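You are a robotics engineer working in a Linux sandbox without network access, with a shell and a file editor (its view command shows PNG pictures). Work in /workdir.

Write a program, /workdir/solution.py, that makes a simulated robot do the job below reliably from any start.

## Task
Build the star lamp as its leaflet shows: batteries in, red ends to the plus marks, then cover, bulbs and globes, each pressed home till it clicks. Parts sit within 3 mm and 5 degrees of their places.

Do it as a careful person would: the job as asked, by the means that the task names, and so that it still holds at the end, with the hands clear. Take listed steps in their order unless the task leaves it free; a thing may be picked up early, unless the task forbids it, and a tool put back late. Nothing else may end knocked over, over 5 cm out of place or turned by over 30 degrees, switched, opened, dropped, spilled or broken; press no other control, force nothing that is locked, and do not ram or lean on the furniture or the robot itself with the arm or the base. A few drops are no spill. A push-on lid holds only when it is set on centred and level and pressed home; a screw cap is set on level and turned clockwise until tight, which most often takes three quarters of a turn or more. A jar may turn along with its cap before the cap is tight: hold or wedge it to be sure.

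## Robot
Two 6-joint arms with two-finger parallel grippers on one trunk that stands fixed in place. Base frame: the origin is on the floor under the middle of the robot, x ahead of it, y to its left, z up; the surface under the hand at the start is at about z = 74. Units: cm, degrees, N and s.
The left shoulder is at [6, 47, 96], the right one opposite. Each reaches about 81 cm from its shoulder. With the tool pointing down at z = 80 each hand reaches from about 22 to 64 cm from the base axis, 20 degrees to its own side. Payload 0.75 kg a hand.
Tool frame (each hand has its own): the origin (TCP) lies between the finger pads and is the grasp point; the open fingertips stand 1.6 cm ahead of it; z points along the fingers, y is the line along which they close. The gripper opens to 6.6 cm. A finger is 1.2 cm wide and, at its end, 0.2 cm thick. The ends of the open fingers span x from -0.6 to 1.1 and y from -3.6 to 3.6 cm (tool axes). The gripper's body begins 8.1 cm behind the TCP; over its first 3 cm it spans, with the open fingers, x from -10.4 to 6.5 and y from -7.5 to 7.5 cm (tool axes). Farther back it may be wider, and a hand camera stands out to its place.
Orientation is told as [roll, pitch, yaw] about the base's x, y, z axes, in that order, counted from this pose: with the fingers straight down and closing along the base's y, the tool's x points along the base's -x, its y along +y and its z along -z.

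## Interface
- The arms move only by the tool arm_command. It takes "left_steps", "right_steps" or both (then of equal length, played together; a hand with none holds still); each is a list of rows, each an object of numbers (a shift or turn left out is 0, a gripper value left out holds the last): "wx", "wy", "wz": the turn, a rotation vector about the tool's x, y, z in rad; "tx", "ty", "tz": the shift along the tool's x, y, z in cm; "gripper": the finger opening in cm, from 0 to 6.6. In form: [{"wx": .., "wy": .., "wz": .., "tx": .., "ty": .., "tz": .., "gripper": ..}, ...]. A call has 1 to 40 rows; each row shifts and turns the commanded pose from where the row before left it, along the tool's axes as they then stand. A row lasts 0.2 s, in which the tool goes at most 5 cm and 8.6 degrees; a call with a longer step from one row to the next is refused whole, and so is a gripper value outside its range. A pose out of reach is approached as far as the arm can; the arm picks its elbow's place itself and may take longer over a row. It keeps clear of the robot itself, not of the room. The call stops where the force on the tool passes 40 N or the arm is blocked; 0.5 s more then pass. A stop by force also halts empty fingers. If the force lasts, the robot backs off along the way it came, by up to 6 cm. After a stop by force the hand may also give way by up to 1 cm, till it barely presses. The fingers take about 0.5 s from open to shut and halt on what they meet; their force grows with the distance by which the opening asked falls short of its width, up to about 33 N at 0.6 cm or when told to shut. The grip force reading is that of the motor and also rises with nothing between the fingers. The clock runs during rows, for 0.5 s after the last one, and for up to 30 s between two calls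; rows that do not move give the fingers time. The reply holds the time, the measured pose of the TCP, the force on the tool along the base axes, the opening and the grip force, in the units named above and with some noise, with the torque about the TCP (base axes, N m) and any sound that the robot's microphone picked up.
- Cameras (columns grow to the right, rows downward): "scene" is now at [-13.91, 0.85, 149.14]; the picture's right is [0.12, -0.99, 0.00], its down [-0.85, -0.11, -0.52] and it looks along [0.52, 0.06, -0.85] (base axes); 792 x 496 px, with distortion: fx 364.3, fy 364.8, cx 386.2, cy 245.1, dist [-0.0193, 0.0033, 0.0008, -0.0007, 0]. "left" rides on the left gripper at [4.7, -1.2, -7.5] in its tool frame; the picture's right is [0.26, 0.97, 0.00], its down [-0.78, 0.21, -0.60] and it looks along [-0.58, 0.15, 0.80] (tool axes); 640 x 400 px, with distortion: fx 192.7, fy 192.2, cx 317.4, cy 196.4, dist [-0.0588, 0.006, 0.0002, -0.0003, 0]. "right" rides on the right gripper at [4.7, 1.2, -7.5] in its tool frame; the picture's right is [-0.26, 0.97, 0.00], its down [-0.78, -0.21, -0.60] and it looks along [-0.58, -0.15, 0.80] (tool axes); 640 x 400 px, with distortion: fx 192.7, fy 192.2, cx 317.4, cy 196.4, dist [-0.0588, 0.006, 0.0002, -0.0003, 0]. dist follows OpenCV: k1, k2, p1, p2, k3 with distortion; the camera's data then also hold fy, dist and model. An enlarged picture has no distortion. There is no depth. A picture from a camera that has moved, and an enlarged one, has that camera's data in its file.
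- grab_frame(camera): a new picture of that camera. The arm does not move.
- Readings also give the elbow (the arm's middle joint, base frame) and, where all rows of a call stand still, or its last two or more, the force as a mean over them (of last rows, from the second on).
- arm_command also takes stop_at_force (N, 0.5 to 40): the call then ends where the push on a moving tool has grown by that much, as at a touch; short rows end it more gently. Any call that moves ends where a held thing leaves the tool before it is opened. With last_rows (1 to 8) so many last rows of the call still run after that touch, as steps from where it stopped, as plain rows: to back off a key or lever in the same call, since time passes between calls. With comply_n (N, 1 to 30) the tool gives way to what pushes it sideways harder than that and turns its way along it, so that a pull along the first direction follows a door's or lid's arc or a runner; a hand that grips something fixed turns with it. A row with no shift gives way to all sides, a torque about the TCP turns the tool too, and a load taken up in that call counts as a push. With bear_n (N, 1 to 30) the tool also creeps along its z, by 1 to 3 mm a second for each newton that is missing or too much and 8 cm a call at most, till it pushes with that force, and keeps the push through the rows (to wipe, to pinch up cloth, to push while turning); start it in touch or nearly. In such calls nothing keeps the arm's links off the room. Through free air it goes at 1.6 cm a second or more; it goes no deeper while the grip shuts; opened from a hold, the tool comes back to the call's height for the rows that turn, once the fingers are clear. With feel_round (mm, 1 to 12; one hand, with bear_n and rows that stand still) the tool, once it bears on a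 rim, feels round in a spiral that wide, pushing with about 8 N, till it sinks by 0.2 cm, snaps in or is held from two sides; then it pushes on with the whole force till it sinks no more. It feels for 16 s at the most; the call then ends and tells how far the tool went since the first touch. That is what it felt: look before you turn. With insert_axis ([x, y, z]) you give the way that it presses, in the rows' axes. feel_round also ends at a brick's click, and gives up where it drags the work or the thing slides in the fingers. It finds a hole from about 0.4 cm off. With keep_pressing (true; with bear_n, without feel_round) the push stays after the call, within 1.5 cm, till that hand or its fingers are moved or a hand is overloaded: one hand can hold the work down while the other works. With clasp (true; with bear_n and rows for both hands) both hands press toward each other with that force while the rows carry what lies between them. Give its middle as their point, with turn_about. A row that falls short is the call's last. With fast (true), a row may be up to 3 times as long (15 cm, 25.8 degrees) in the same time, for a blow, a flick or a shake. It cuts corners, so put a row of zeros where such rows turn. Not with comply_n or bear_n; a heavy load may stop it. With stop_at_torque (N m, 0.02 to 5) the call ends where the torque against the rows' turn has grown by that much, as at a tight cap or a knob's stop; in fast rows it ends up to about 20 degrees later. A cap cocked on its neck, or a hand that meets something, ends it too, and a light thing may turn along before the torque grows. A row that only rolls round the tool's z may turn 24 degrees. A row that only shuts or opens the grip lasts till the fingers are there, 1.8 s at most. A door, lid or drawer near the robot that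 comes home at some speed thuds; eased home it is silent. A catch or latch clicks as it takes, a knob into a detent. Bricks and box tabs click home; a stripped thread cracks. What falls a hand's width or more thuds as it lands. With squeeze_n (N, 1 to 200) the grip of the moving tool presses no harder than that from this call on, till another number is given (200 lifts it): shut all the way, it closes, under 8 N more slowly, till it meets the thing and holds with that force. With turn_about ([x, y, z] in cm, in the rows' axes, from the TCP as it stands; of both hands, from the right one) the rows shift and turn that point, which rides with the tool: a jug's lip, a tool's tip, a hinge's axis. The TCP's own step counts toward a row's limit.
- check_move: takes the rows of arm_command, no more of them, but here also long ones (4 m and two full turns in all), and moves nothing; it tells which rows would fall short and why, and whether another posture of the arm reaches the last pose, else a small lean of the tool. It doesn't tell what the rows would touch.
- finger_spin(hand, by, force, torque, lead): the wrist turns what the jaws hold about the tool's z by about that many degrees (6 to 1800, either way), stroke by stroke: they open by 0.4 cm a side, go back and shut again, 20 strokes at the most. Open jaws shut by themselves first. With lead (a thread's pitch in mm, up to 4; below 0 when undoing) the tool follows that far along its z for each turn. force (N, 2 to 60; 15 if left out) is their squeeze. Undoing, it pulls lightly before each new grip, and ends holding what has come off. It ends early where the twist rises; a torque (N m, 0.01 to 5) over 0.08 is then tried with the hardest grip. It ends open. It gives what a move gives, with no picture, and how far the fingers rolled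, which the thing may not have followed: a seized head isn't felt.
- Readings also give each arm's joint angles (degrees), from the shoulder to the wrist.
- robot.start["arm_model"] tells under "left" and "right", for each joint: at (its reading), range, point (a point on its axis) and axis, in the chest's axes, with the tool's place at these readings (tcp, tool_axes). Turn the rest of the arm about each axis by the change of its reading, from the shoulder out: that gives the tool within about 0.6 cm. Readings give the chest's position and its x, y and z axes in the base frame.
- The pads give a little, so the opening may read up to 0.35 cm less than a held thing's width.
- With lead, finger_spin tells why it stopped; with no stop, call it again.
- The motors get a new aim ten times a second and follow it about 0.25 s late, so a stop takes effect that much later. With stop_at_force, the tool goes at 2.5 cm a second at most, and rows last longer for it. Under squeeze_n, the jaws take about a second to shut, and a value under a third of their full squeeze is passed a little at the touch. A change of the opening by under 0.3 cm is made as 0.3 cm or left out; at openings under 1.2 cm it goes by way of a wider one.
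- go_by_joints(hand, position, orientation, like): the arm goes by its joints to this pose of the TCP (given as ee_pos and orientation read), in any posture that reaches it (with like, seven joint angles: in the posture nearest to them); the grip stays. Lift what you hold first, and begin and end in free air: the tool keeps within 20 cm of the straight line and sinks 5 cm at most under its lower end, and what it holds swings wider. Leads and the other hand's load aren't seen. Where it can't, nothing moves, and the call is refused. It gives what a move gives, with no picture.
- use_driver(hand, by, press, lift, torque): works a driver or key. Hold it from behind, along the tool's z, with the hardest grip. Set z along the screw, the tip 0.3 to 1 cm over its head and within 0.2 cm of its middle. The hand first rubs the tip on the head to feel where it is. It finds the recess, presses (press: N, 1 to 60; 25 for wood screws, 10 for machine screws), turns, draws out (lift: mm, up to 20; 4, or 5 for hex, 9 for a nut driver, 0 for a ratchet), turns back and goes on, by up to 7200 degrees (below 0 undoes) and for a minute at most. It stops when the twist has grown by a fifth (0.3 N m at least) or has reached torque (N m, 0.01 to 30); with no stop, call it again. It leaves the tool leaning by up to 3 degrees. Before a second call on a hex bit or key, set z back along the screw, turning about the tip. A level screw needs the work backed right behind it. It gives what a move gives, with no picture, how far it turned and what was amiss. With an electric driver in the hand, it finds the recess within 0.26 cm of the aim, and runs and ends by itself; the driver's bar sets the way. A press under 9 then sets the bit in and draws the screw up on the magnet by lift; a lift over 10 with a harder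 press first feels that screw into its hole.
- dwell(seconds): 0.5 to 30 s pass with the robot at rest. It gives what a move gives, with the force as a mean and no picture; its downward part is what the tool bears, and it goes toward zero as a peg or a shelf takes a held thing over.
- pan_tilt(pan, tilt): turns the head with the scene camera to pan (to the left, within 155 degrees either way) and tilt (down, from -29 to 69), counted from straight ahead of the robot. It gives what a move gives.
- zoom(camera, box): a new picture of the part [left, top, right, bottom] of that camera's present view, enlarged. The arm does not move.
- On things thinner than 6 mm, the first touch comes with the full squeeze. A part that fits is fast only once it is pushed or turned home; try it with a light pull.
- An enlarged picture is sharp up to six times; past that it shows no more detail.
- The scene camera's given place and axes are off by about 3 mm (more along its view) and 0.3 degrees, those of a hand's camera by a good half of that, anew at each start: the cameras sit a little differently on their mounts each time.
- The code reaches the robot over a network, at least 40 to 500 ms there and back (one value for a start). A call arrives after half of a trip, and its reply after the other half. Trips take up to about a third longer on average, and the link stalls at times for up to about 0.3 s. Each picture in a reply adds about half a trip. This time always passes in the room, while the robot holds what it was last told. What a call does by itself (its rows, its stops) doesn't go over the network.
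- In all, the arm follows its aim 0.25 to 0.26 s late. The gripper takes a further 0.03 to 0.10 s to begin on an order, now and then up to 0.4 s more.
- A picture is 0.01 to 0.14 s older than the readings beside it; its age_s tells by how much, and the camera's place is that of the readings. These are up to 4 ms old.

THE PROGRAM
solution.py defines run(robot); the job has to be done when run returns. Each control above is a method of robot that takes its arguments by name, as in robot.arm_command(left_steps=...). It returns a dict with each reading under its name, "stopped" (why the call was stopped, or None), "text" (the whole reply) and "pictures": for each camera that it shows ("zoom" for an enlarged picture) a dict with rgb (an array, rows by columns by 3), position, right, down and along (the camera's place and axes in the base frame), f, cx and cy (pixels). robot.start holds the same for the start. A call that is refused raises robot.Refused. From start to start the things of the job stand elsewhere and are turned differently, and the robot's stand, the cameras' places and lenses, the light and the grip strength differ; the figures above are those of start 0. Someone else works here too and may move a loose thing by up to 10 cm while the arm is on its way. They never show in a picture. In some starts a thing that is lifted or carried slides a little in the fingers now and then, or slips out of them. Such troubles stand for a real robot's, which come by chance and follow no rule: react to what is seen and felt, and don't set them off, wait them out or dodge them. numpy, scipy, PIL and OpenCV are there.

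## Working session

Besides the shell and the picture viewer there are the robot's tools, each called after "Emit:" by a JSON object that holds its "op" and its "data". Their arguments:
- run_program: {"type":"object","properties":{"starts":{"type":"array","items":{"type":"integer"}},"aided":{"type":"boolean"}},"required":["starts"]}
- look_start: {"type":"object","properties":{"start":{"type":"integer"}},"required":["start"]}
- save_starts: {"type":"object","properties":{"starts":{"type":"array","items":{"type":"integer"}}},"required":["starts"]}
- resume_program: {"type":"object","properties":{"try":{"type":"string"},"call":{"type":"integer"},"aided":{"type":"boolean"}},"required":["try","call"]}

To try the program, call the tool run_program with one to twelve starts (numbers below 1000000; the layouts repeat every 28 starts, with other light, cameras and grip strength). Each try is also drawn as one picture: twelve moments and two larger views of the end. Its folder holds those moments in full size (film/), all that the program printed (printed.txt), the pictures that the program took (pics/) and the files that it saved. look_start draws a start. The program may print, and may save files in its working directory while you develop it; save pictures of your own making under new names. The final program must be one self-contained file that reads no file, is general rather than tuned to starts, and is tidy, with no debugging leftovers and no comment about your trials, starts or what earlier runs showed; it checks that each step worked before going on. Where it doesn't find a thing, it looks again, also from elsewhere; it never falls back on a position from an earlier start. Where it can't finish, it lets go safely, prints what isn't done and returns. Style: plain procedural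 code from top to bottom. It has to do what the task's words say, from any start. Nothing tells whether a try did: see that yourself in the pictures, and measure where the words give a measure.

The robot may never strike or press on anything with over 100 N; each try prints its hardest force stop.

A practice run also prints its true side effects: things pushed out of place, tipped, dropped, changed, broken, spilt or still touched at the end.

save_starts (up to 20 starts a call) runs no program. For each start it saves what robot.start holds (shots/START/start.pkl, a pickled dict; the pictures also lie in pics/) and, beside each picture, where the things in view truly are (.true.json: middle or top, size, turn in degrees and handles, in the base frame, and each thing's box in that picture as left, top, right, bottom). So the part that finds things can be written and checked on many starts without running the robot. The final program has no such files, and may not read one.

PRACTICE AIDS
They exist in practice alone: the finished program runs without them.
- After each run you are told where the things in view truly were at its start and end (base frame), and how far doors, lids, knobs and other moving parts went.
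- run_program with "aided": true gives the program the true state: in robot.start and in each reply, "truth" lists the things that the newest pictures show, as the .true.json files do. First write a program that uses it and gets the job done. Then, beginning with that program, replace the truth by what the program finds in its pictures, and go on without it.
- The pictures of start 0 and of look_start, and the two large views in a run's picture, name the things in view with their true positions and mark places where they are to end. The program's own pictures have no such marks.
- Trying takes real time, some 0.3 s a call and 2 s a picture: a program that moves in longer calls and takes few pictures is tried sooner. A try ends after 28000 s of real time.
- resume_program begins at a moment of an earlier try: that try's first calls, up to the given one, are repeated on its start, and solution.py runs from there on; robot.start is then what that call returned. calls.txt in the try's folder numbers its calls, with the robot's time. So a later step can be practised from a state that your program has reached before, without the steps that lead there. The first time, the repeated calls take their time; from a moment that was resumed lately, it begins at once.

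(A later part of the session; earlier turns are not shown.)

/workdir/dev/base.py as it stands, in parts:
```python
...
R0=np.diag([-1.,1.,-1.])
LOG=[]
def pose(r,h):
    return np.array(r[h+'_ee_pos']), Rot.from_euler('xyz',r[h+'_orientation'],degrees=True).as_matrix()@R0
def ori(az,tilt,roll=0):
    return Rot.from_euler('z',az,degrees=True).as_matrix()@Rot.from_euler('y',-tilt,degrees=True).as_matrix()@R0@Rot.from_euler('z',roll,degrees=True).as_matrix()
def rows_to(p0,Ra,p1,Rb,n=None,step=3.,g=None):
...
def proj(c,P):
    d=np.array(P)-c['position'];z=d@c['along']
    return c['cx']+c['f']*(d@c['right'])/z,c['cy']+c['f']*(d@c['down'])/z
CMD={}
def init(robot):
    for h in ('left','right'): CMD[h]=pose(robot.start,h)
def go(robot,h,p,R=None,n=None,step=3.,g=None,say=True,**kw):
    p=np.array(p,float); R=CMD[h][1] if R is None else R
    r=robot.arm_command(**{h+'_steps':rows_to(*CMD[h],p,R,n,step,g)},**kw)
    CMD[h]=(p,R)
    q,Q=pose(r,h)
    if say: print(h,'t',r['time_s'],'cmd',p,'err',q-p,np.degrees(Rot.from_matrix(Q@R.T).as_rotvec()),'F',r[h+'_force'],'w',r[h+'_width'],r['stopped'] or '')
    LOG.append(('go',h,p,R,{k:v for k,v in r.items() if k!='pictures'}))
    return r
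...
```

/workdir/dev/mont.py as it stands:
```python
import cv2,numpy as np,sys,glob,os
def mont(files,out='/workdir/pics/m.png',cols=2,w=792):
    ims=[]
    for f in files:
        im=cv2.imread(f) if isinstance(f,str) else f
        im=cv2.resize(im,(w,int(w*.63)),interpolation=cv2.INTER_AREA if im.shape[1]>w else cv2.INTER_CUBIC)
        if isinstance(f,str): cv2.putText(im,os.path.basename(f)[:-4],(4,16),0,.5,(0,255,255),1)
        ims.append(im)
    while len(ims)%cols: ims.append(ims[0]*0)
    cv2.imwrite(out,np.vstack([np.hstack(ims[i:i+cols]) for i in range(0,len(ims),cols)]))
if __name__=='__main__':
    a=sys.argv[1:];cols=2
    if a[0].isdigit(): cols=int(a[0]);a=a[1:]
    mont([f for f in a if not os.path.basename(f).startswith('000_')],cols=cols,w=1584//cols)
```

View /workdir/pics/m.png

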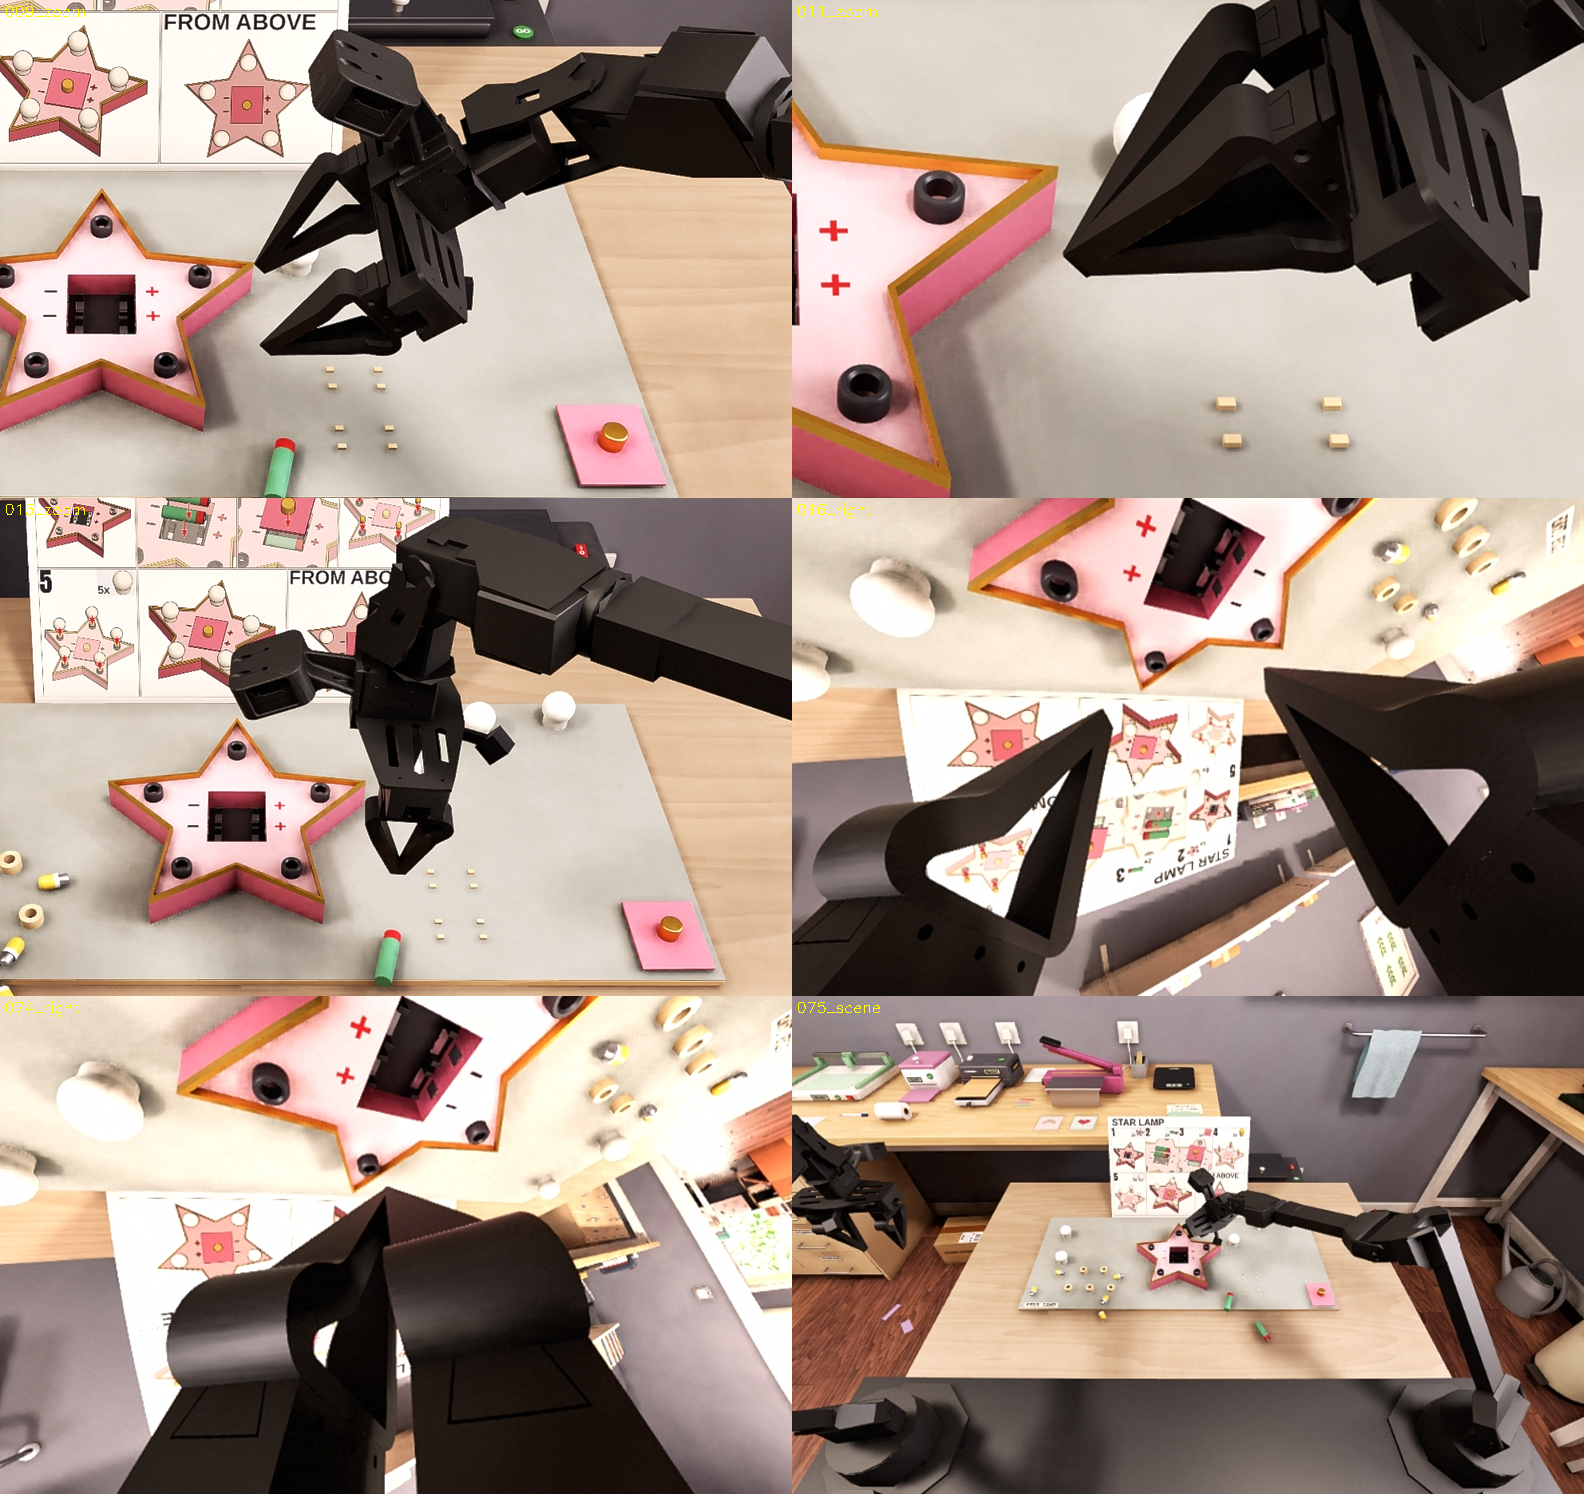

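```bash
cd /workdir; cat >> dev/base.py <<'E'
SH={'left':np.array([6.,47,96]),'right':np.array([6.,-47,96])}
L1=np.hypot(30,5.955);A1=np.arctan2(5.955,30);L2=30.;L3=19.97
def Rz(a): c,s=np.cos(a),np.sin(a);return np.array([[c,-s,0],[s,c,0],[0,0,1.]])
def Ry(a): c,s=np.cos(a),np.sin(a);return np.array([[c,0,s],[0,1.,0],[-s,0,c]])
def fk(h,q):
    A=Rz(q[0]);p=SH[h]+A@Ry(q[1]+A1)[:,2]*L1;A=A@Ry(q[1]+q[2]);p=p+A[:,2]*L2
    R=A@Rz(q[3])@Ry(q[4])@Rz(q[5]);return p+R[:,2]*L3,R
def ik(h,p,R):
    w=p-R[:,2]*L3-SH[h];r=np.hypot(w[0],w[1]);d=np.hypot(r,w[2])
    if d>L1+L2-.01: return None
    q0=np.arctan2(w[1],w[0]);a=np.arccos((L1**2+d*d-L2**2)/(2*L1*d));b=np.arccos((L1**2+L2**2-d*d)/(2*L1*L2))
    q1=np.arctan2(r,w[2])-a-A1;q2=np.pi-b+A1
    M=(Rz(q0)@Ry(q1+q2)).T@R
    return np.array([q0,q1,q2,np.arctan2(M[1,2],M[0,2]),np.arccos(M[2,2]),np.arctan2(M[2,1],-M[2,0])])
def rad(h,p):
    d=np.array(p)-SH[h];return np.degrees(np.arctan2(d[1],d[0]))
def goj(robot,h,p,R,g=None,**kw):
    p=np.array(p,float);qa=ik(h,*CMD[h]);qb=ik(h,p,R)
    n=int(np.ceil(np.abs(qb-qa)@np.array([1,1,1,1,1,1])/.14))+1
    while True:
        P=[fk(h,qa+(qb-qa)*i/n) for i in range(n+1)]
        if max(max(np.linalg.norm(a[0]-b[0])/4,np.linalg.norm(Rot.from_matrix(a[1].T@b[1]).as_rotvec())/.145) for a,b in zip(P,P[1:]))>.8 or n<=2: break
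        n-=1
    rows=sum([rows_to(*a,*b,1,g=g) for a,b in zip(P,P[1:])],[])
    for i in range(0,n,40): r=robot.arm_command(**{h+'_steps':rows[i:i+40]},**kw)
    CMD[h]=(p,R);q,Q=pose(r,h)
    print(h,'t',r['time_s'],'cmd',p,'err',q-p,np.degrees(ik(h,q,Q)-qb),'F',r[h+'_force'],'w',r[h+'_width'],r['stopped'] or '')
    LOG.append(('go',h,p,R,{k:v for k,v in r.items() if k!='pictures'}))
    return r
def snap(robot,cam,box=None):
    if box is None: p=robot.grab_frame(camera=cam)['pictures'][cam]
    else: p=robot.zoom(camera=cam,box=[float(x) for x in box])['pictures']['zoom']
    LOG.append(('pic',cam,p));return p
def save(): pickle.dump(LOG,open('log.pkl','wb'))
E
python3 - <<'E'
import sys;sys.path.insert(0,'/workdir/dev')
from base import *
for s in (0,1,2):
  r=pickle.load(open(f'/workdir/shots/{s}/start.pkl','rb'))
  for h in ('left','right'): print(np.degrees(ik(h,*pose(r,h))),r[h+'_joint angles'], fk(h,ik(h,*pose(r,h)))[0]-pose(r,h)[0])
# least tilt for a TCP at horizontal distance d and height z
for z in (76,78,80,82):
  print(z,[(d,next((t for t in range(0,90) if (q:=ik('right',SH['right']+[d,0,z-96],ori(0,t))) is not None and q[1]<np.radians(67) and q[2]>np.radians(25)),None)) for d in (58,60,62,64,66,68,70,72,74,75,76,77,78)])
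E
cat dev/base.py - > solution.py <<'E'
def run(robot):
    init(robot)
    go(robot,'left',[30,50,108],R0)
    r=robot.pan_tilt(pan=0,tilt=45)
    h='right'
    for p,t,ro in (([55,0,92],40,160),([55,0,85],40,160),([53,-3,84],40,100),([54,1,85],40,-100),([55,0,84],45,-160)):
        goj(robot,h,p,ori(rad(h,p),t,ro))
        c=snap(robot,h)
        u,v=proj(c,[55,0,77]);w=min(200,5.5*192/np.linalg.norm(c['position']-[55,0,77])*1.5)
        snap(robot,h,[max(0,u-w),max(0,v-w*.625),min(640,u+w),min(400,v+w*.625)])
    p=[46,-14,86]
    goj(robot,h,p,ori(rad(h,p),10,0),g=0)
    go(robot,h,[50,-11,78.0])
    snap(robot,'scene')
    r=go(robot,h,[50,-6,78.0],n=20,stop_at_force=12);print(r['text'])
    snap(robot,'scene',[330,230,470,320])
    CMD[h]=pose(r,h)
    go(robot,h,CMD[h][0]+[0,-2,0])
    go(robot,h,CMD[h][0]+[0,0,10])
    save()
E
```

```text
[-50.47   9.12  75.91   0.01  95.61 -50.47] [50.5, 9.1, 0.0, 75.9, 0.0, 95.6, 50.4] [-0.  0.  0.]
[43.63 19.9  79.83 -0.02 80.97 43.54] [43.6, 19.9, 0.0, 79.9, 0.0, 81.0, 43.4] [ 0.  0. -0.]
[-53.42  24.49  72.76   0.1   83.55 -53.42] [53.4, 24.5, 0.0, 72.7, 0.0, 83.6, 53.3] [ 0. -0. -0.]
[49.87  4.94 79.99 -0.08 95.79 49.86] [49.9, 4.9, 0.0, 80.0, 0.0, 95.8, 49.8] [-0.  0.  0.]
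[-52.55  19.99  70.4    0.05  90.34 -52.55] [52.5, 20.1, 0.0, 70.3, 0.0, 90.4, 52.5] [ 0. -0. -0.]
[40.54  8.07 92.66 -0.04 79.83 40.55] [40.6, 8.1, 0.0, 92.6, -0.1, 79.9, 40.5] [ 0.  0. -0.]
76 [(58, 0), (60, 3), (62, 8), (64, 15), (66, 21), (68, 28), (70, 37), (72, 50), (74, None), (75, None), (76, None), (77, None), (78, None)]
78 [(58, 0), (60, 2), (62, 7), (64, 13), (66, 20), (68, 26), (70, 34), (72, 44), (74, None), (75, None), (76, None), (77, None), (78, None)]
80 [(58, 0), (60, 1), (62, 7), (64, 13), (66, 19), (68, 25), (70, 32), (72, 41), (74, 53), (75, None), (76, None), (77, None), (78, None)]
82 [(58, 0), (60, 1), (62, 7), (64, 12), (66, 18), (68, 25), (70, 31), (72, 39), (74, 49), (75, 56), (76, None), (77, None), (78, None)]
```

Emit:
{"op": "run_program", "data": {"starts": [0]}}

```text
start 0: the program ran to its end; ended at 37 s after 24 calls; force stops 0; side effects: none; picture: runs/006_start0/film.png
truly, at the start (base frame, cm): marquee star middle [56.1, 0.0, 76.7], turned -90.0 degrees; green battery middle [33.1, -19.8, 74.7], turned -155.0 degrees; green battery middle [40.9, -12.5, 75.6], turned -15.0 degrees; battery cover middle [43.4, -36.2, 75.9], turned -90.0 degrees; amber bulb middle [49.0, 16.0, 75.6], turned 15.0 degrees; amber bulb middle [37.7, 18.8, 74.6], turned -147.0 degrees; amber bulb middle [41.5, 18.6, 75.5], turned 67.0 degrees; amber bulb middle [50.3, 31.9, 75.5], turned -14.0 degrees; amber bulb middle [44.1, 37.3, 75.5], turned -96.0 degrees; white globe middle [54.8, 32.2, 76.7], turned 39.0 degrees; white globe middle [64.9, 33.2, 76.7], turned 54.0 degrees; white globe middle [61.5, -15.8, 76.7], turned -32.0 degrees; white globe middle [68.7, -24.0, 76.7], turned -53.0 degrees; white globe middle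 [70.3, -32.2, 76.7], turned 75.0 degrees; star lamp board middle [56.2, 0.0, 74.9], turned -90.0 degrees
truly, at the end (base frame, cm): marquee star middle [56.1, 0.1, 76.7], turned -90.0 degrees; green battery middle [33.1, -19.8, 74.7], turned -155.0 degrees; green battery middle [40.9, -12.5, 75.6], turned -15.0 degrees; battery cover middle [43.4, -36.2, 75.9], turned -90.0 degrees; amber bulb middle [49.0, 16.0, 75.6], turned 15.0 degrees; amber bulb middle [37.7, 18.8, 74.6], turned -147.0 degrees; amber bulb middle [41.5, 18.6, 75.5], turned 67.0 degrees; amber bulb middle [50.3, 31.9, 75.5], turned -14.0 degrees; amber bulb middle [44.1, 37.3, 75.5], turned -96.0 degrees; white globe middle [54.8, 32.2, 76.7], turned 39.0 degrees; white globe middle [64.9, 33.2, 76.7], turned 54.0 degrees; white globe middle [61.5, -15.8, 76.7], turned -32.0 degrees; white globe middle [68.7, -24.0, 76.7], turned -53.0 degrees; white globe middle [70.3, -32.2, 76.7], turned 75.0 degrees; star lamp board middle [56.2, 0.0, 74.9], turned -90.0 degrees; star lamp leaflet middle [83.3, 0.0, 87.3], turned -90.0 degrees
left t 3.0 cmd [ 30.  50. 108.] err [ 0.22  0.06 -0.33] [-0.6  0.6  0. ] F [4.9, 0.6, -1.3] w 6.59 
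right t 8.5 cmd [55.  0. 92.] err [-0.15 -0.28  0.28] [-0.07 -0.65  0.47 -0.07  0.66 -0.37] F [-11.1, -11.0, -0.6] w 6.59 
right t 10.0 cmd [55.  0. 85.] err [0.18 0.07 0.98] [-0.04 -0.55 -0.75 -0.15  0.95 -0.05] F [2.1, 2.1, 3.3] w 6.59 
right t 12.6 cmd [53. -3. 84.] err [-0.35 -0.03 -1.92] [ 0.19  1.92 -0.42 -0.01  0.23  0.54] F [10.2, 10.0, -5.1] w 6.59 
right t 19.6 cmd [54.  1. 85.] err [ 0.07 -0.11  0.37] [-0.04 -0.42  0.12 -0.48  0.2   1.05] F [-11.4, -12.8, 1.2] w 6.59 
right t 22.3 cmd [55.  0. 84.] err [-0.08  0.17 -0.08] [ 0.16  0.34 -0.76 -0.08  0.91  0.73] F [2.9, 2.8, 1.1] w 6.59 
right t 28.4 cmd [ 46. -14.  86.] err [-0.09  0.22 -1.21] [ 0.16  1.66 -0.53  0.29 -0.23 -0.38] F [9.3, 7.6, -3.7] w 0.0 
right t 29.8 cmd [ 50. -11.  78.] err [-0.27  0.09  0.47] [0.15 0.13 0.21] F [-9.7, -6.7, 2.4] w 0.0 
right t 34.6 cmd [50. -6. 78.] err [ 0.36 -0.39  0.39] [ 0.06 -0.08 -0.12] F [-15.0, -16.0, 4.1] w 0.0 
time_s: 34.6
left_ee_pos: [30.06, 50.17, 107.81]
left_orientation: [-0.8, 0.4, 0.2]
left_force: [1.0, 0.3, 0.1]
left_moment: [0.04, -0.03, 0.03]
left_width: 6.59
left_finger_force: 0.1
left_joint angles: [-8.1, -21.6, 0.0, 108.3, 0.7, 93.8, -7.9]
left_elbow: [0.6, 46.19, 126.1]
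right_ee_pos: [50.36, -6.39, 78.39]
right_orientation: [0.0, -10.1, 39.4]
right_force: [-15.0, -16.0, 4.1]
right_moment: [0.22, -0.14, 0.02]
right_width: 0.0
right_finger_force: 25.7
right_joint angles: [42.7, 56.2, 0.0, 52.6, -0.7, 61.2, 3.6]
right_elbow: [26.8, -27.82, 107.71]
right joints allow a turn about the tool's z of: [170.0, -180.0]
chest position: [-0.02, 0.0, 96.0]
chest axes: [[1.0, 0.0, 0.0001], [0.0, 1.0, 0.0001], [-0.0001, -0.0001, 1.0]]
head pan, tilt: [0.0, 45.0]
right t 35.7 cmd [50.36 -8.39 78.39] err [-0.69  0.47 -1.86] [-0.81  1.14  0.22] F [13.5, 13.0, -3.6] w 0.0 
right t 37.1 cmd [50.36 -8.39 88.39] err [-0.55  0.29 -2.64] [-1.33  1.62  0.1 ] F [-0.3, 0.0, -4.9] w 0.0
```

```bash
cd /workdir; ls runs/006_start0 runs/006_start0/pics | tr '\n' ' '; python3 dev/mont.py runs/006_start0/pics/*zoom.png
```

```text
runs/006_start0: calls.txt film film.png log.pkl pics printed.txt solution.py  runs/006_start0/pics: 000_left.json 000_left.png 000_right.json 000_right.png 000_scene.json 000_scene.png 005_right.json 005_right.png 006_zoom.json 006_zoom.png 008_right.json 008_right.png 009_zoom.json 009_zoom.png 011_right.json 011_right.png 012_zoom.json 012_zoom.png 015_right.json 015_right.png 016_zoom.json 016_zoom.png 018_right.json 018_right.png 019_zoom.json 019_zoom.png 023_scene.json 023_scene.png 025_zoom.json 025_zoom.png 
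```

View /workdir/pics/m.png

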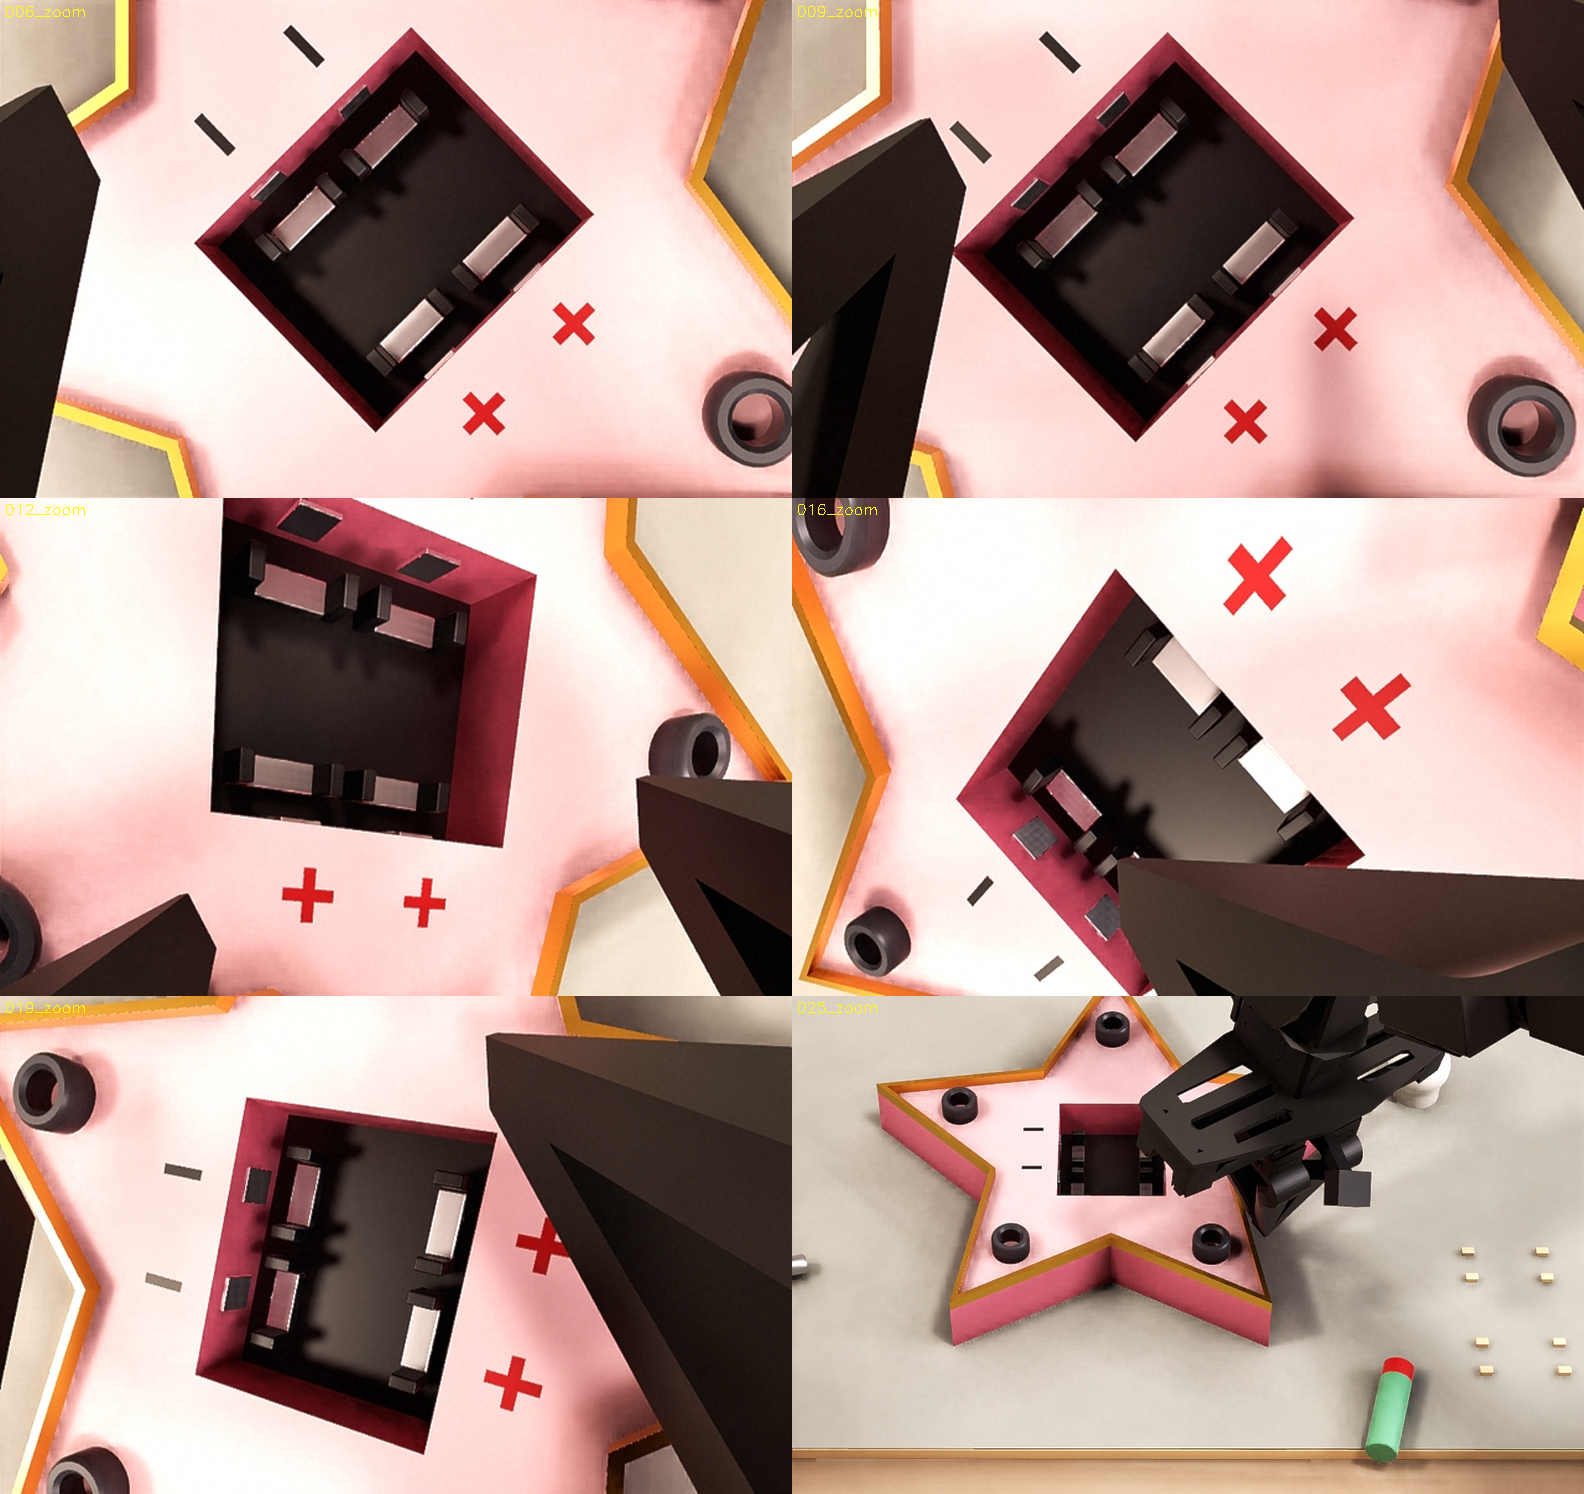

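```bash
cd /workdir; cat > /tmp/a.py <<'E'
import json,numpy as np,cv2
from scipy.optimize import least_squares
from scipy.spatial.transform import Rotation as Rot
np.set_printoptions(precision=2,suppress=True,linewidth=160)
def cam(f):
    c=json.load(open(f));return c,np.array(c['position']),np.array([c['right'],c['down'],c['along']])
names='Ro Ri hr bx by a b Rs hs H D cx cy ch px'.split()
x0=[12.5,5.9,.6,3,2.6,1.3,4,8,1,3,2.5,.75,1.7,-1,0]
def pts(x):
    m=dict(zip(names,x));P={}
    for i in range(5):
        t=np.radians(72*i);u=np.array([np.cos(t),np.sin(t),0]);t+=np.radians(36);v=np.array([np.cos(t),np.sin(t),0])
        P[f't{i}']=u*m['Ro']+[0,0,m['hr']];P[f'n{i}']=v*m['Ri']+[0,0,m['hr']];P[f's{i}']=u*m['Rs']+[0,0,m['hs']]
        P[f'tb{i}']=u*m['Ro']-[0,0,m['H']];P[f'nb{i}']=v*m['Ri']-[0,0,m['H']]
    for n,sx in (('f',1),('n',-1)):
        for k,sy in (('l',1),('r',-1)):
            P['b'+n+k]=np.array([sx*m['bx'],sy*m['by'],0]);P['m'+n+k]=np.array([sx*m['a'],sy*m['b'],0]);P['d'+n+k]=np.array([sx*m['bx'],sy*m['by'],-m['D']])
    return P
V={'004_start0/pics/009':dict(bfl=(337,191),bfr=(459,191),bnl=(334.5,298),bnr=(461.5,298),mfr=(489.5,221.5),mnr=(491.5,266),mfl=(306.5,221),mnl=(304.5,265.5),s0=(398.5,94),s1=(219.5,183.5),s4=(576,184),s2=(280,343),s3=(515,344),t0=(398.5,34),t1=(123,168.5),t4=(673,169.5),t2=(208.5,431),t3=(586,432),n0=(317,150),n4=(480,150.5),tb2=(213,474),tb3=(583,475),nb2=(398,398)),
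'006_start0/pics/006':dict(bfl=(411,28),bfr=(593,214),bnl=(194,242),bnr=(376,432),mfr=(573,323),mnr=(484,413),mfl=(304,46),mnl=(214,134),s4=(757,423),dfl=(416,52),dfr=(574,215),dnl=(222,245),dnr=(383,413)),
'006_start0/pics/012':dict(bfl=(536,77),bfr=(503,350),bnr=(211,313),mfr=(424,404),mnr=(307,397),dfl=(470,106)),
'006_start0/pics/016':dict(bfr=(323,71),bfl=(164,301),bnr=(573,357),mfr=(466,77),mnr=(580,209),mfl=(188,392),mnl=(256,470),s1=(81,450)),
'006_start0/pics/019':dict(bnl=(196,378),bfl=(247,102),bfr=(497,137),bnr=(424,458),mnr=(513,387),mfl=(183,176),mnl=(163,286),s1=(43,91),dfl=(291,120),dnl=(244,360))}
C={k:cam(f'runs/{k}_zoom.json') for k in V}
def res(x):
    P=pts(x[:len(names)]);out=[(x[0]-12.5)*20,(x[14])]
    for j,k in enumerate(V):
        c,p,R=C[k];d=x[len(names)+6*j:][:6];R2=R@Rot.from_rotvec(d[3:]).as_matrix().T
        for n,uv in V[k].items():
            q=R2@(P[n]+[55,0,77.9]-p-d[:3]);out+=[c['cx']+c['f']*q[0]/q[2]-uv[0],c['cy']+c['f']*q[1]/q[2]-uv[1]]
        if j==0: out+=list(d[:3]/.3)+list(d[3:]/.005)
    return out
s=least_squares(res,x0+[0]*30,loss='soft_l1');print(dict(zip(names,np.round(s.x,2).tolist())));print(np.abs(s.fun).max(),np.std(s.fun))
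for j,k in enumerate(V): d=s.x[len(names)+6*j:][:6];print(k,d[:3],np.degrees(d[3:]))
E
python3 /tmp/a.py
```

```text
{'Ro': 12.52, 'Ri': 6.18, 'hr': 0.5, 'bx': 3.13, 'by': 2.62, 'a': 1.28, 'b': 3.91, 'Rs': 7.94, 'hs': 1.09, 'H': 2.62, 'D': 2.32, 'cx': -19.56, 'cy': -15.52, 'ch': 24.68, 'px': -0.0}
27.106576442532912 4.887344958842798
004_start0/pics/009 [ 0.24 -0.02  0.05] [-0.01  0.34  0.12]
006_start0/pics/006 [ 1.25  0.01 -4.56] [ 4.73  5.1  -2.46]
006_start0/pics/012 [ 2.23 -0.28 -3.15] [ 2.7   6.7  -1.71]
006_start0/pics/016 [-0.04  1.02 -1.74] [-2.42 -7.57 -9.83]
006_start0/pics/019 [ 1.54  0.23 -2.31] [ 4.93  2.41 -4.76]
```

```bash
cd /workdir; cat >> /tmp/a.py <<'E'
r=list(s.fun[2:])
for j,k in enumerate(V):
    print(k,C[k][1],{n:np.round([r.pop(0),r.pop(0)],1).tolist() for n in V[k]})
    if j==0: del r[:6]
E
python3 /tmp/a.py; cat runs/006_start0/pics/006_zoom.json runs/006_start0/pics/005_right.json; python3 dev/mont.py runs/006_start0/pics/*right.png
```

```text
{'Ro': 12.52, 'Ri': 6.18, 'hr': 0.5, 'bx': 3.13, 'by': 2.62, 'a': 1.28, 'b': 3.91, 'Rs': 7.94, 'hs': 1.09, 'H': 2.62, 'D': 2.32, 'cx': -19.56, 'cy': -15.52, 'ch': 24.68, 'px': -0.0}
27.106576442532912 4.887344958842798
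004_start0/pics/009 [ 0.24 -0.02  0.05] [-0.01  0.34  0.12]
006_start0/pics/006 [ 1.25  0.01 -4.56] [ 4.73  5.1  -2.46]
006_start0/pics/012 [ 2.23 -0.28 -3.15] [ 2.7   6.7  -1.71]
006_start0/pics/016 [-0.04  1.02 -1.74] [-2.42 -7.57 -9.83]
006_start0/pics/019 [ 1.54  0.23 -2.31] [ 4.93  2.41 -4.76]
004_start0/pics/009 [-12.57  -0.   150.91] {'bfl': [0.3, -1.3], 'bfr': [-0.1, -1.0], 'bnl': [-0.2, 1.1], 'bnr': [-0.1, 1.4], 'mfr': [0.5, -0.2], 'mnr': [0.1, 0.1], 'mfl': [-0.4, -0.1], 'mnl': [-0.2, 0.3], 's0': [-0.2, 0.3], 's1': [0.9, -0.3], 's4': [-0.2, -0.2], 's2': [0.7, 0.2], 's3': [-0.1, -0.3], 't0': [-0.1, 0.4], 't1': [-1.0, 0.5], 't4': [1.3, 0.5], 't2': [0.1, -5.3], 't3': [0.6, -5.6], 'n0': [-2.5, 0.7], 'n4': [1.8, 0.5], 'tb2': [0.0, 0.4], 'tb3': [-1.0, 0.1], 'nb2': [-0.3, -0.6]}
006_start0/pics/006 [ 53.79  -0.62 101.24] {'bfl': [0.4, 1.3], 'bfr': [1.7, -2.8], 'bnl': [0.1, 1.0], 'bnr': [-3.9, -2.9], 'mfr': [2.0, -1.0], 'mnr': [-0.9, -1.2], 'mfl': [-0.4, 2.4], 'mnl': [1.0, 1.7], 's4': [14.7, 1.9], 'dfl': [-4.2, 1.0], 'dfr': [0.7, 0.2], 'dnl': [-4.0, -1.6], 'dnr': [-6.2, -4.0]}
006_start0/pics/012 [47.38 -1.91 89.26] {'bfl': [15.1, 0.2], 'bfr': [-0.3, -6.1], 'bnr': [-1.1, 0.1], 'mfr': [-0.1, -2.6], 'mnr': [0.6, 1.0], 'dfl': [-0.4, 1.1]}
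006_start0/pics/016 [53.77 -6.13 90.87] {'bfr': [-0.7, 27.1], 'bfl': [6.2, 2.3], 'bnr': [14.3, 0.2], 'mfr': [-2.0, 15.1], 'mnr': [10.9, -2.1], 'mfl': [-0.8, -4.8], 'mnl': [-7.5, -7.9], 's1': [-0.8, -12.9]}
006_start0/pics/019 [55.14 -3.52 92.05] {'bnl': [-1.3, -9.9], 'bfl': [-2.7, 3.4], 'bfr': [0.6, -0.1], 'bnr': [0.6, -0.4], 'mnr': [8.4, 2.9], 'mfl': [-0.6, -0.4], 'mnl': [0.7, -7.3], 's1': [5.0, 11.8], 'dfl': [-9.6, 1.0], 'dnl': [-7.1, -10.9]}
{"position": [53.79, -0.62, 101.24], "right": [0.7428, -0.6667, 0.0615], "down": [-0.6647, -0.7454, -0.0506], "along": [0.0796, -0.0032, -0.9968], "f": 924.0, "cx": 359.1, "cy": 200.9, "age_s": 0.04}{"position": [53.78, -0.63, 101.23], "right": [0.7429, -0.6665, 0.0616], "down": [-0.6647, -0.7455, -0.0501], "along": [0.0793, -0.0037, -0.9969], "f": 192.7, "cx": 317.4, "cy": 196.4, "fy": 192.2, "dist": [-0.0588, 0.006, 0.0002, -0.0003, 0], "model": "radial", "age_s": 0.041}
```

View /workdir/pics/m.png

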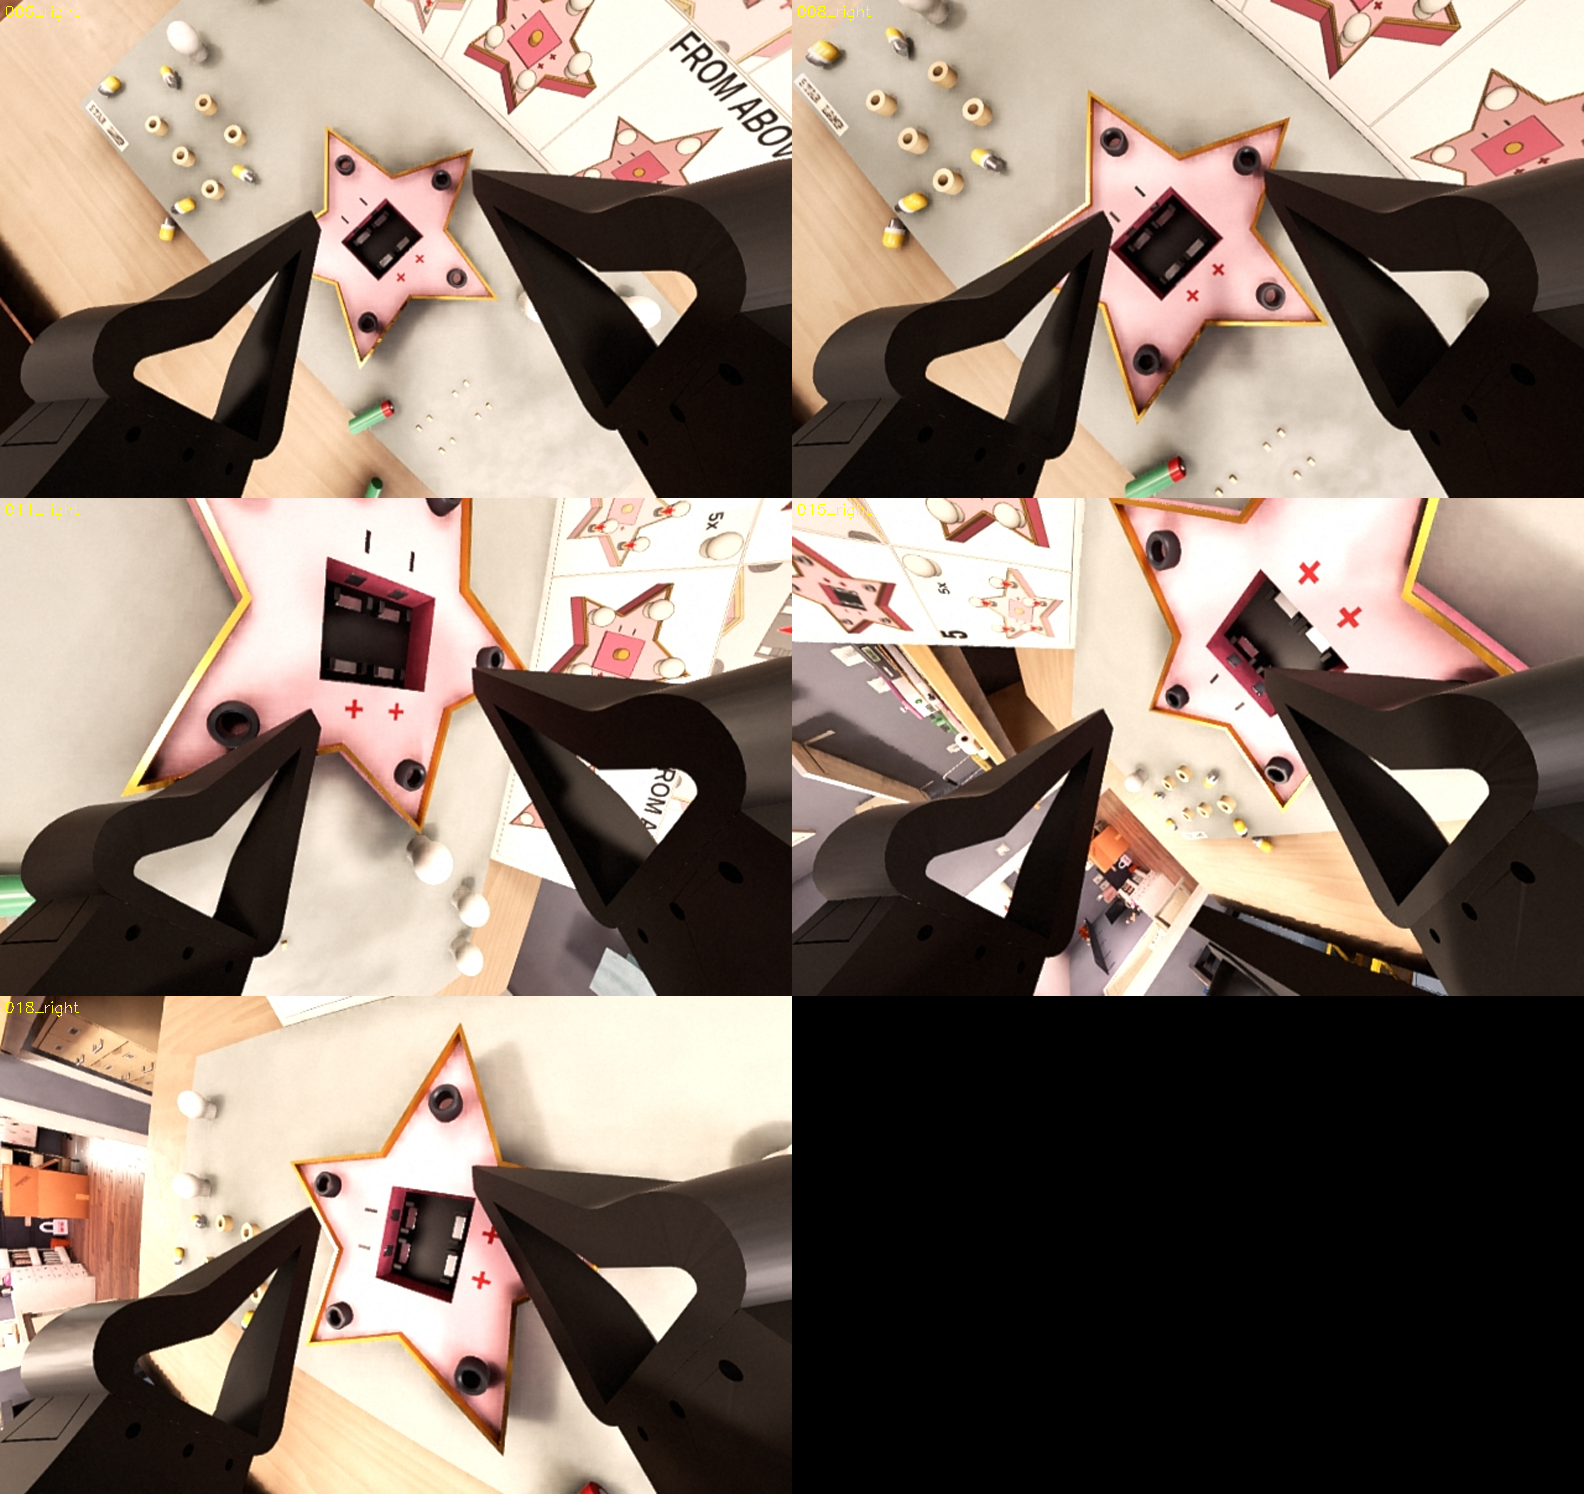

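```bash
cd /workdir; python3 -c "
import cv2,glob
for f in sorted(glob.glob('runs/006_start0/pics/*zoom.png')): print(f,cv2.imread(f).shape)"
python3 - <<'E'
s=open('/tmp/a.py').read()
s=s.replace("C={k:cam","for k in V:\n    hh,ww=cv2.imread(f'runs/{k}_zoom.png').shape[:2]\n    V[k]={n:((u+.5)*ww/792-.5,(v+.5)*hh/498-.5) for n,(u,v) in V[k].items() if n not in ('t2','t3')}\nC={k:cam")
open('/tmp/a.py','w').write(s)
E
python3 /tmp/a.py
```

```text
runs/006_start0/pics/006_zoom.png (397, 640, 3)
runs/006_start0/pics/009_zoom.png (397, 640, 3)
runs/006_start0/pics/012_zoom.png (397, 640, 3)
runs/006_start0/pics/016_zoom.png (397, 640, 3)
runs/006_start0/pics/019_zoom.png (397, 640, 3)
runs/006_start0/pics/025_zoom.png (498, 792, 3)
{'Ro': 12.5, 'Ri': 6.13, 'hr': 0.56, 'bx': 3.08, 'by': 2.63, 'a': 1.27, 'b': 3.91, 'Rs': 7.98, 'hs': 1.03, 'H': 2.71, 'D': 2.41, 'cx': 5.32, 'cy': 2.82, 'ch': 2.37, 'px': 0.0}
5.569522314649234 1.0137024206804208
004_start0/pics/009 [-0.09 -0.   -0.07] [-0.02  0.16  0.11]
006_start0/pics/006 [ 1.72 -0.8  -0.15] [ 1.17  4.81 -2.59]
006_start0/pics/012 [ 1.92 -0.95  0.37] [ 1.44  5.11 -4.  ]
006_start0/pics/016 [ 0.92 -1.09 -0.5 ] [ 2.56  4.18 -3.31]
006_start0/pics/019 [ 1.33 -1.3  -0.42] [ 2.03  3.79 -3.47]
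004_start0/pics/009 [-12.57  -0.   150.91] {'bfl': [0.1, -0.5], 'bfr': [0.0, -0.2], 'bnl': [-0.3, -0.4], 'bnr': [0.1, -0.2], 'mfr': [0.4, -0.2], 'mnr': [-0.0, -0.5], 'mfl': [-0.4, -0.1], 'mnl': [-0.1, -0.4], 's0': [-0.3, 0.9], 's1': [0.5, 0.3], 's4': [0.2, 0.5], 's2': [0.3, 0.9], 's3': [0.2, 0.3], 't0': [-0.2, 0.3], 't1': [-0.3, -0.4], 't4': [0.5, -0.4], 'n0': [-1.8, 0.4], 'n4': [1.0, 0.2], 'tb2': [0.7, 0.4], 'tb3': [-1.6, 0.1], 'nb2': [-0.3, -0.9]}
006_start0/pics/006 [ 53.79  -0.62 101.24] {'bfl': [-0.1, -0.1], 'bfr': [-0.4, 0.7], 'bnl': [0.9, 0.5], 'bnr': [-0.2, -1.4], 'mfr': [0.2, 0.8], 'mnr': [-0.3, -0.0], 'mfl': [-0.4, -0.4], 'mnl': [0.4, 0.1], 's4': [-0.3, -1.5], 'dfl': [-0.4, -1.7], 'dfr': [4.9, 3.4], 'dnl': [-1.6, -0.5], 'dnr': [0.6, 1.1]}
006_start0/pics/012 [47.38 -1.91 89.26] {'bfl': [1.2, -0.5], 'bfr': [-0.5, -1.1], 'bnr': [0.0, 0.3], 'mfr': [-0.1, 0.2], 'mnr': [-0.1, -0.1], 'dfl': [-0.3, 1.1]}
006_start0/pics/016 [53.77 -6.13 90.87] {'bfr': [-0.1, -0.3], 'bfl': [0.7, -0.9], 'bnr': [-0.2, 0.3], 'mfr': [-0.3, 0.1], 'mnr': [0.0, 0.2], 'mfl': [0.5, 0.0], 'mnl': [1.1, -0.4], 's1': [-5.6, 1.5]}
006_start0/pics/019 [55.14 -3.52 92.05] {'bnl': [-0.2, -0.4], 'bfl': [0.4, -0.3], 'bfr': [-0.1, 0.4], 'bnr': [-0.6, -0.5], 'mnr': [0.3, 0.2], 'mfl': [0.1, -0.6], 'mnl': [0.3, -0.4], 's1': [-3.7, 1.7], 'dfl': [0.6, -0.1], 'dnl': [0.2, 1.8]}
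```

```bash
cd /workdir; cat >> dev/base.py <<'E'
def mount(robot,h):
    c=robot.start['pictures'][h];p,R=pose(robot.start,h)
    return R.T@(c['position']-p),R.T@np.array([c['right'],c['down'],c['along']]).T
BODY=np.array([[0,y,1.6] for y in(-3.6,3.6)]+[[x,y,z] for x in(-3,3) for y in(-7.5,7.5) for z in(-7,-11)]+[[6.5,y,-7] for y in(-3,3)]+[[-10.6,y,z] for y in(-2.2,2.2) for z in(-8.5,-13)])
LIM=np.radians([[-170,170],[-90,68],[22,165],[-170,170],[8,103],[-168,168]])
E
cat dev/base.py - > solution.py <<'E'
def run(robot):
    init(robot);print(time.time())
    rng=np.random.default_rng(int(robot.start['left_ee_pos'][0]*100))
    LOG.append(('start',robot.start))
    S=np.array([t['centre'] for t in robot.start['truth'] if t['name']=='marquee star'][0])+[-1.2,0,1]
    go(robot,'left',[30,50,108],R0);go(robot,'right',[30,-50,108],R0)
    r=robot.pan_tilt(pan=0,tilt=45)
    c=snap(robot,'scene');u,v=proj(c,S);snap(robot,'scene',[u-66,v-41,u+66,v+41])
    for h,sg in (('right',-1),('left',1)):
        mp,mR=mount(robot,h);n=0
        while n<28:
            p=np.array([rng.uniform(33,66),sg*rng.uniform(-8,30),rng.uniform(84,92)])
            R=ori(rad(h,p)+rng.normal()*50,rng.uniform(0,50),rng.uniform(-180,180));q=ik(h,p,R)
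            if q is None or (q<LIM[:,0]).any() or (q>LIM[:,1]).any() or abs(q[3])>1.4: continue
            qa=ik(h,*CMD[h]);path=np.array([a+BODY@b.T for a,b in [fk(h,qa+(q-qa)*t) for t in np.linspace(0,1,20)]])
            if path[...,2].min()<82.5 or path[...,0].max()>74: continue
            d=(R@mR).T@(S-p-R@mp);u,v=317+192*d[0]/d[2],196+192*d[1]/d[2]
            if d[2]<6 or not(150<u<490 and 60<v<200): continue
            goj(robot,h,p,R);n+=1
            LOG.append(('go',h,p,R,{k:v for k,v in robot.dwell(seconds=.5).items() if k!='pictures'}))
            w=min(320,192*22/d[2]+30)
            snap(robot,h,[max(0,u-w),max(0,v-w*.7),min(640,u+w),min(400,v+w*.7)])
        go(robot,h,CMD[h][0]+[0,0,5])
        goj(robot,h,[36,sg*20,90],ori(rad(h,[36,sg*20,0]),0,sg*100))
        for g in (6.6,4,2,1.2,0):
            go(robot,h,CMD[h][0],g=g,n=4)
            snap(robot,h,[200,80,440,230])
        go(robot,h,CMD[h][0],g=6.6,n=4);snap(robot,h)
        goj(robot,h,[30,sg*50,108],R0)
    save();print(time.time())
E
```

```text
(no output)
```

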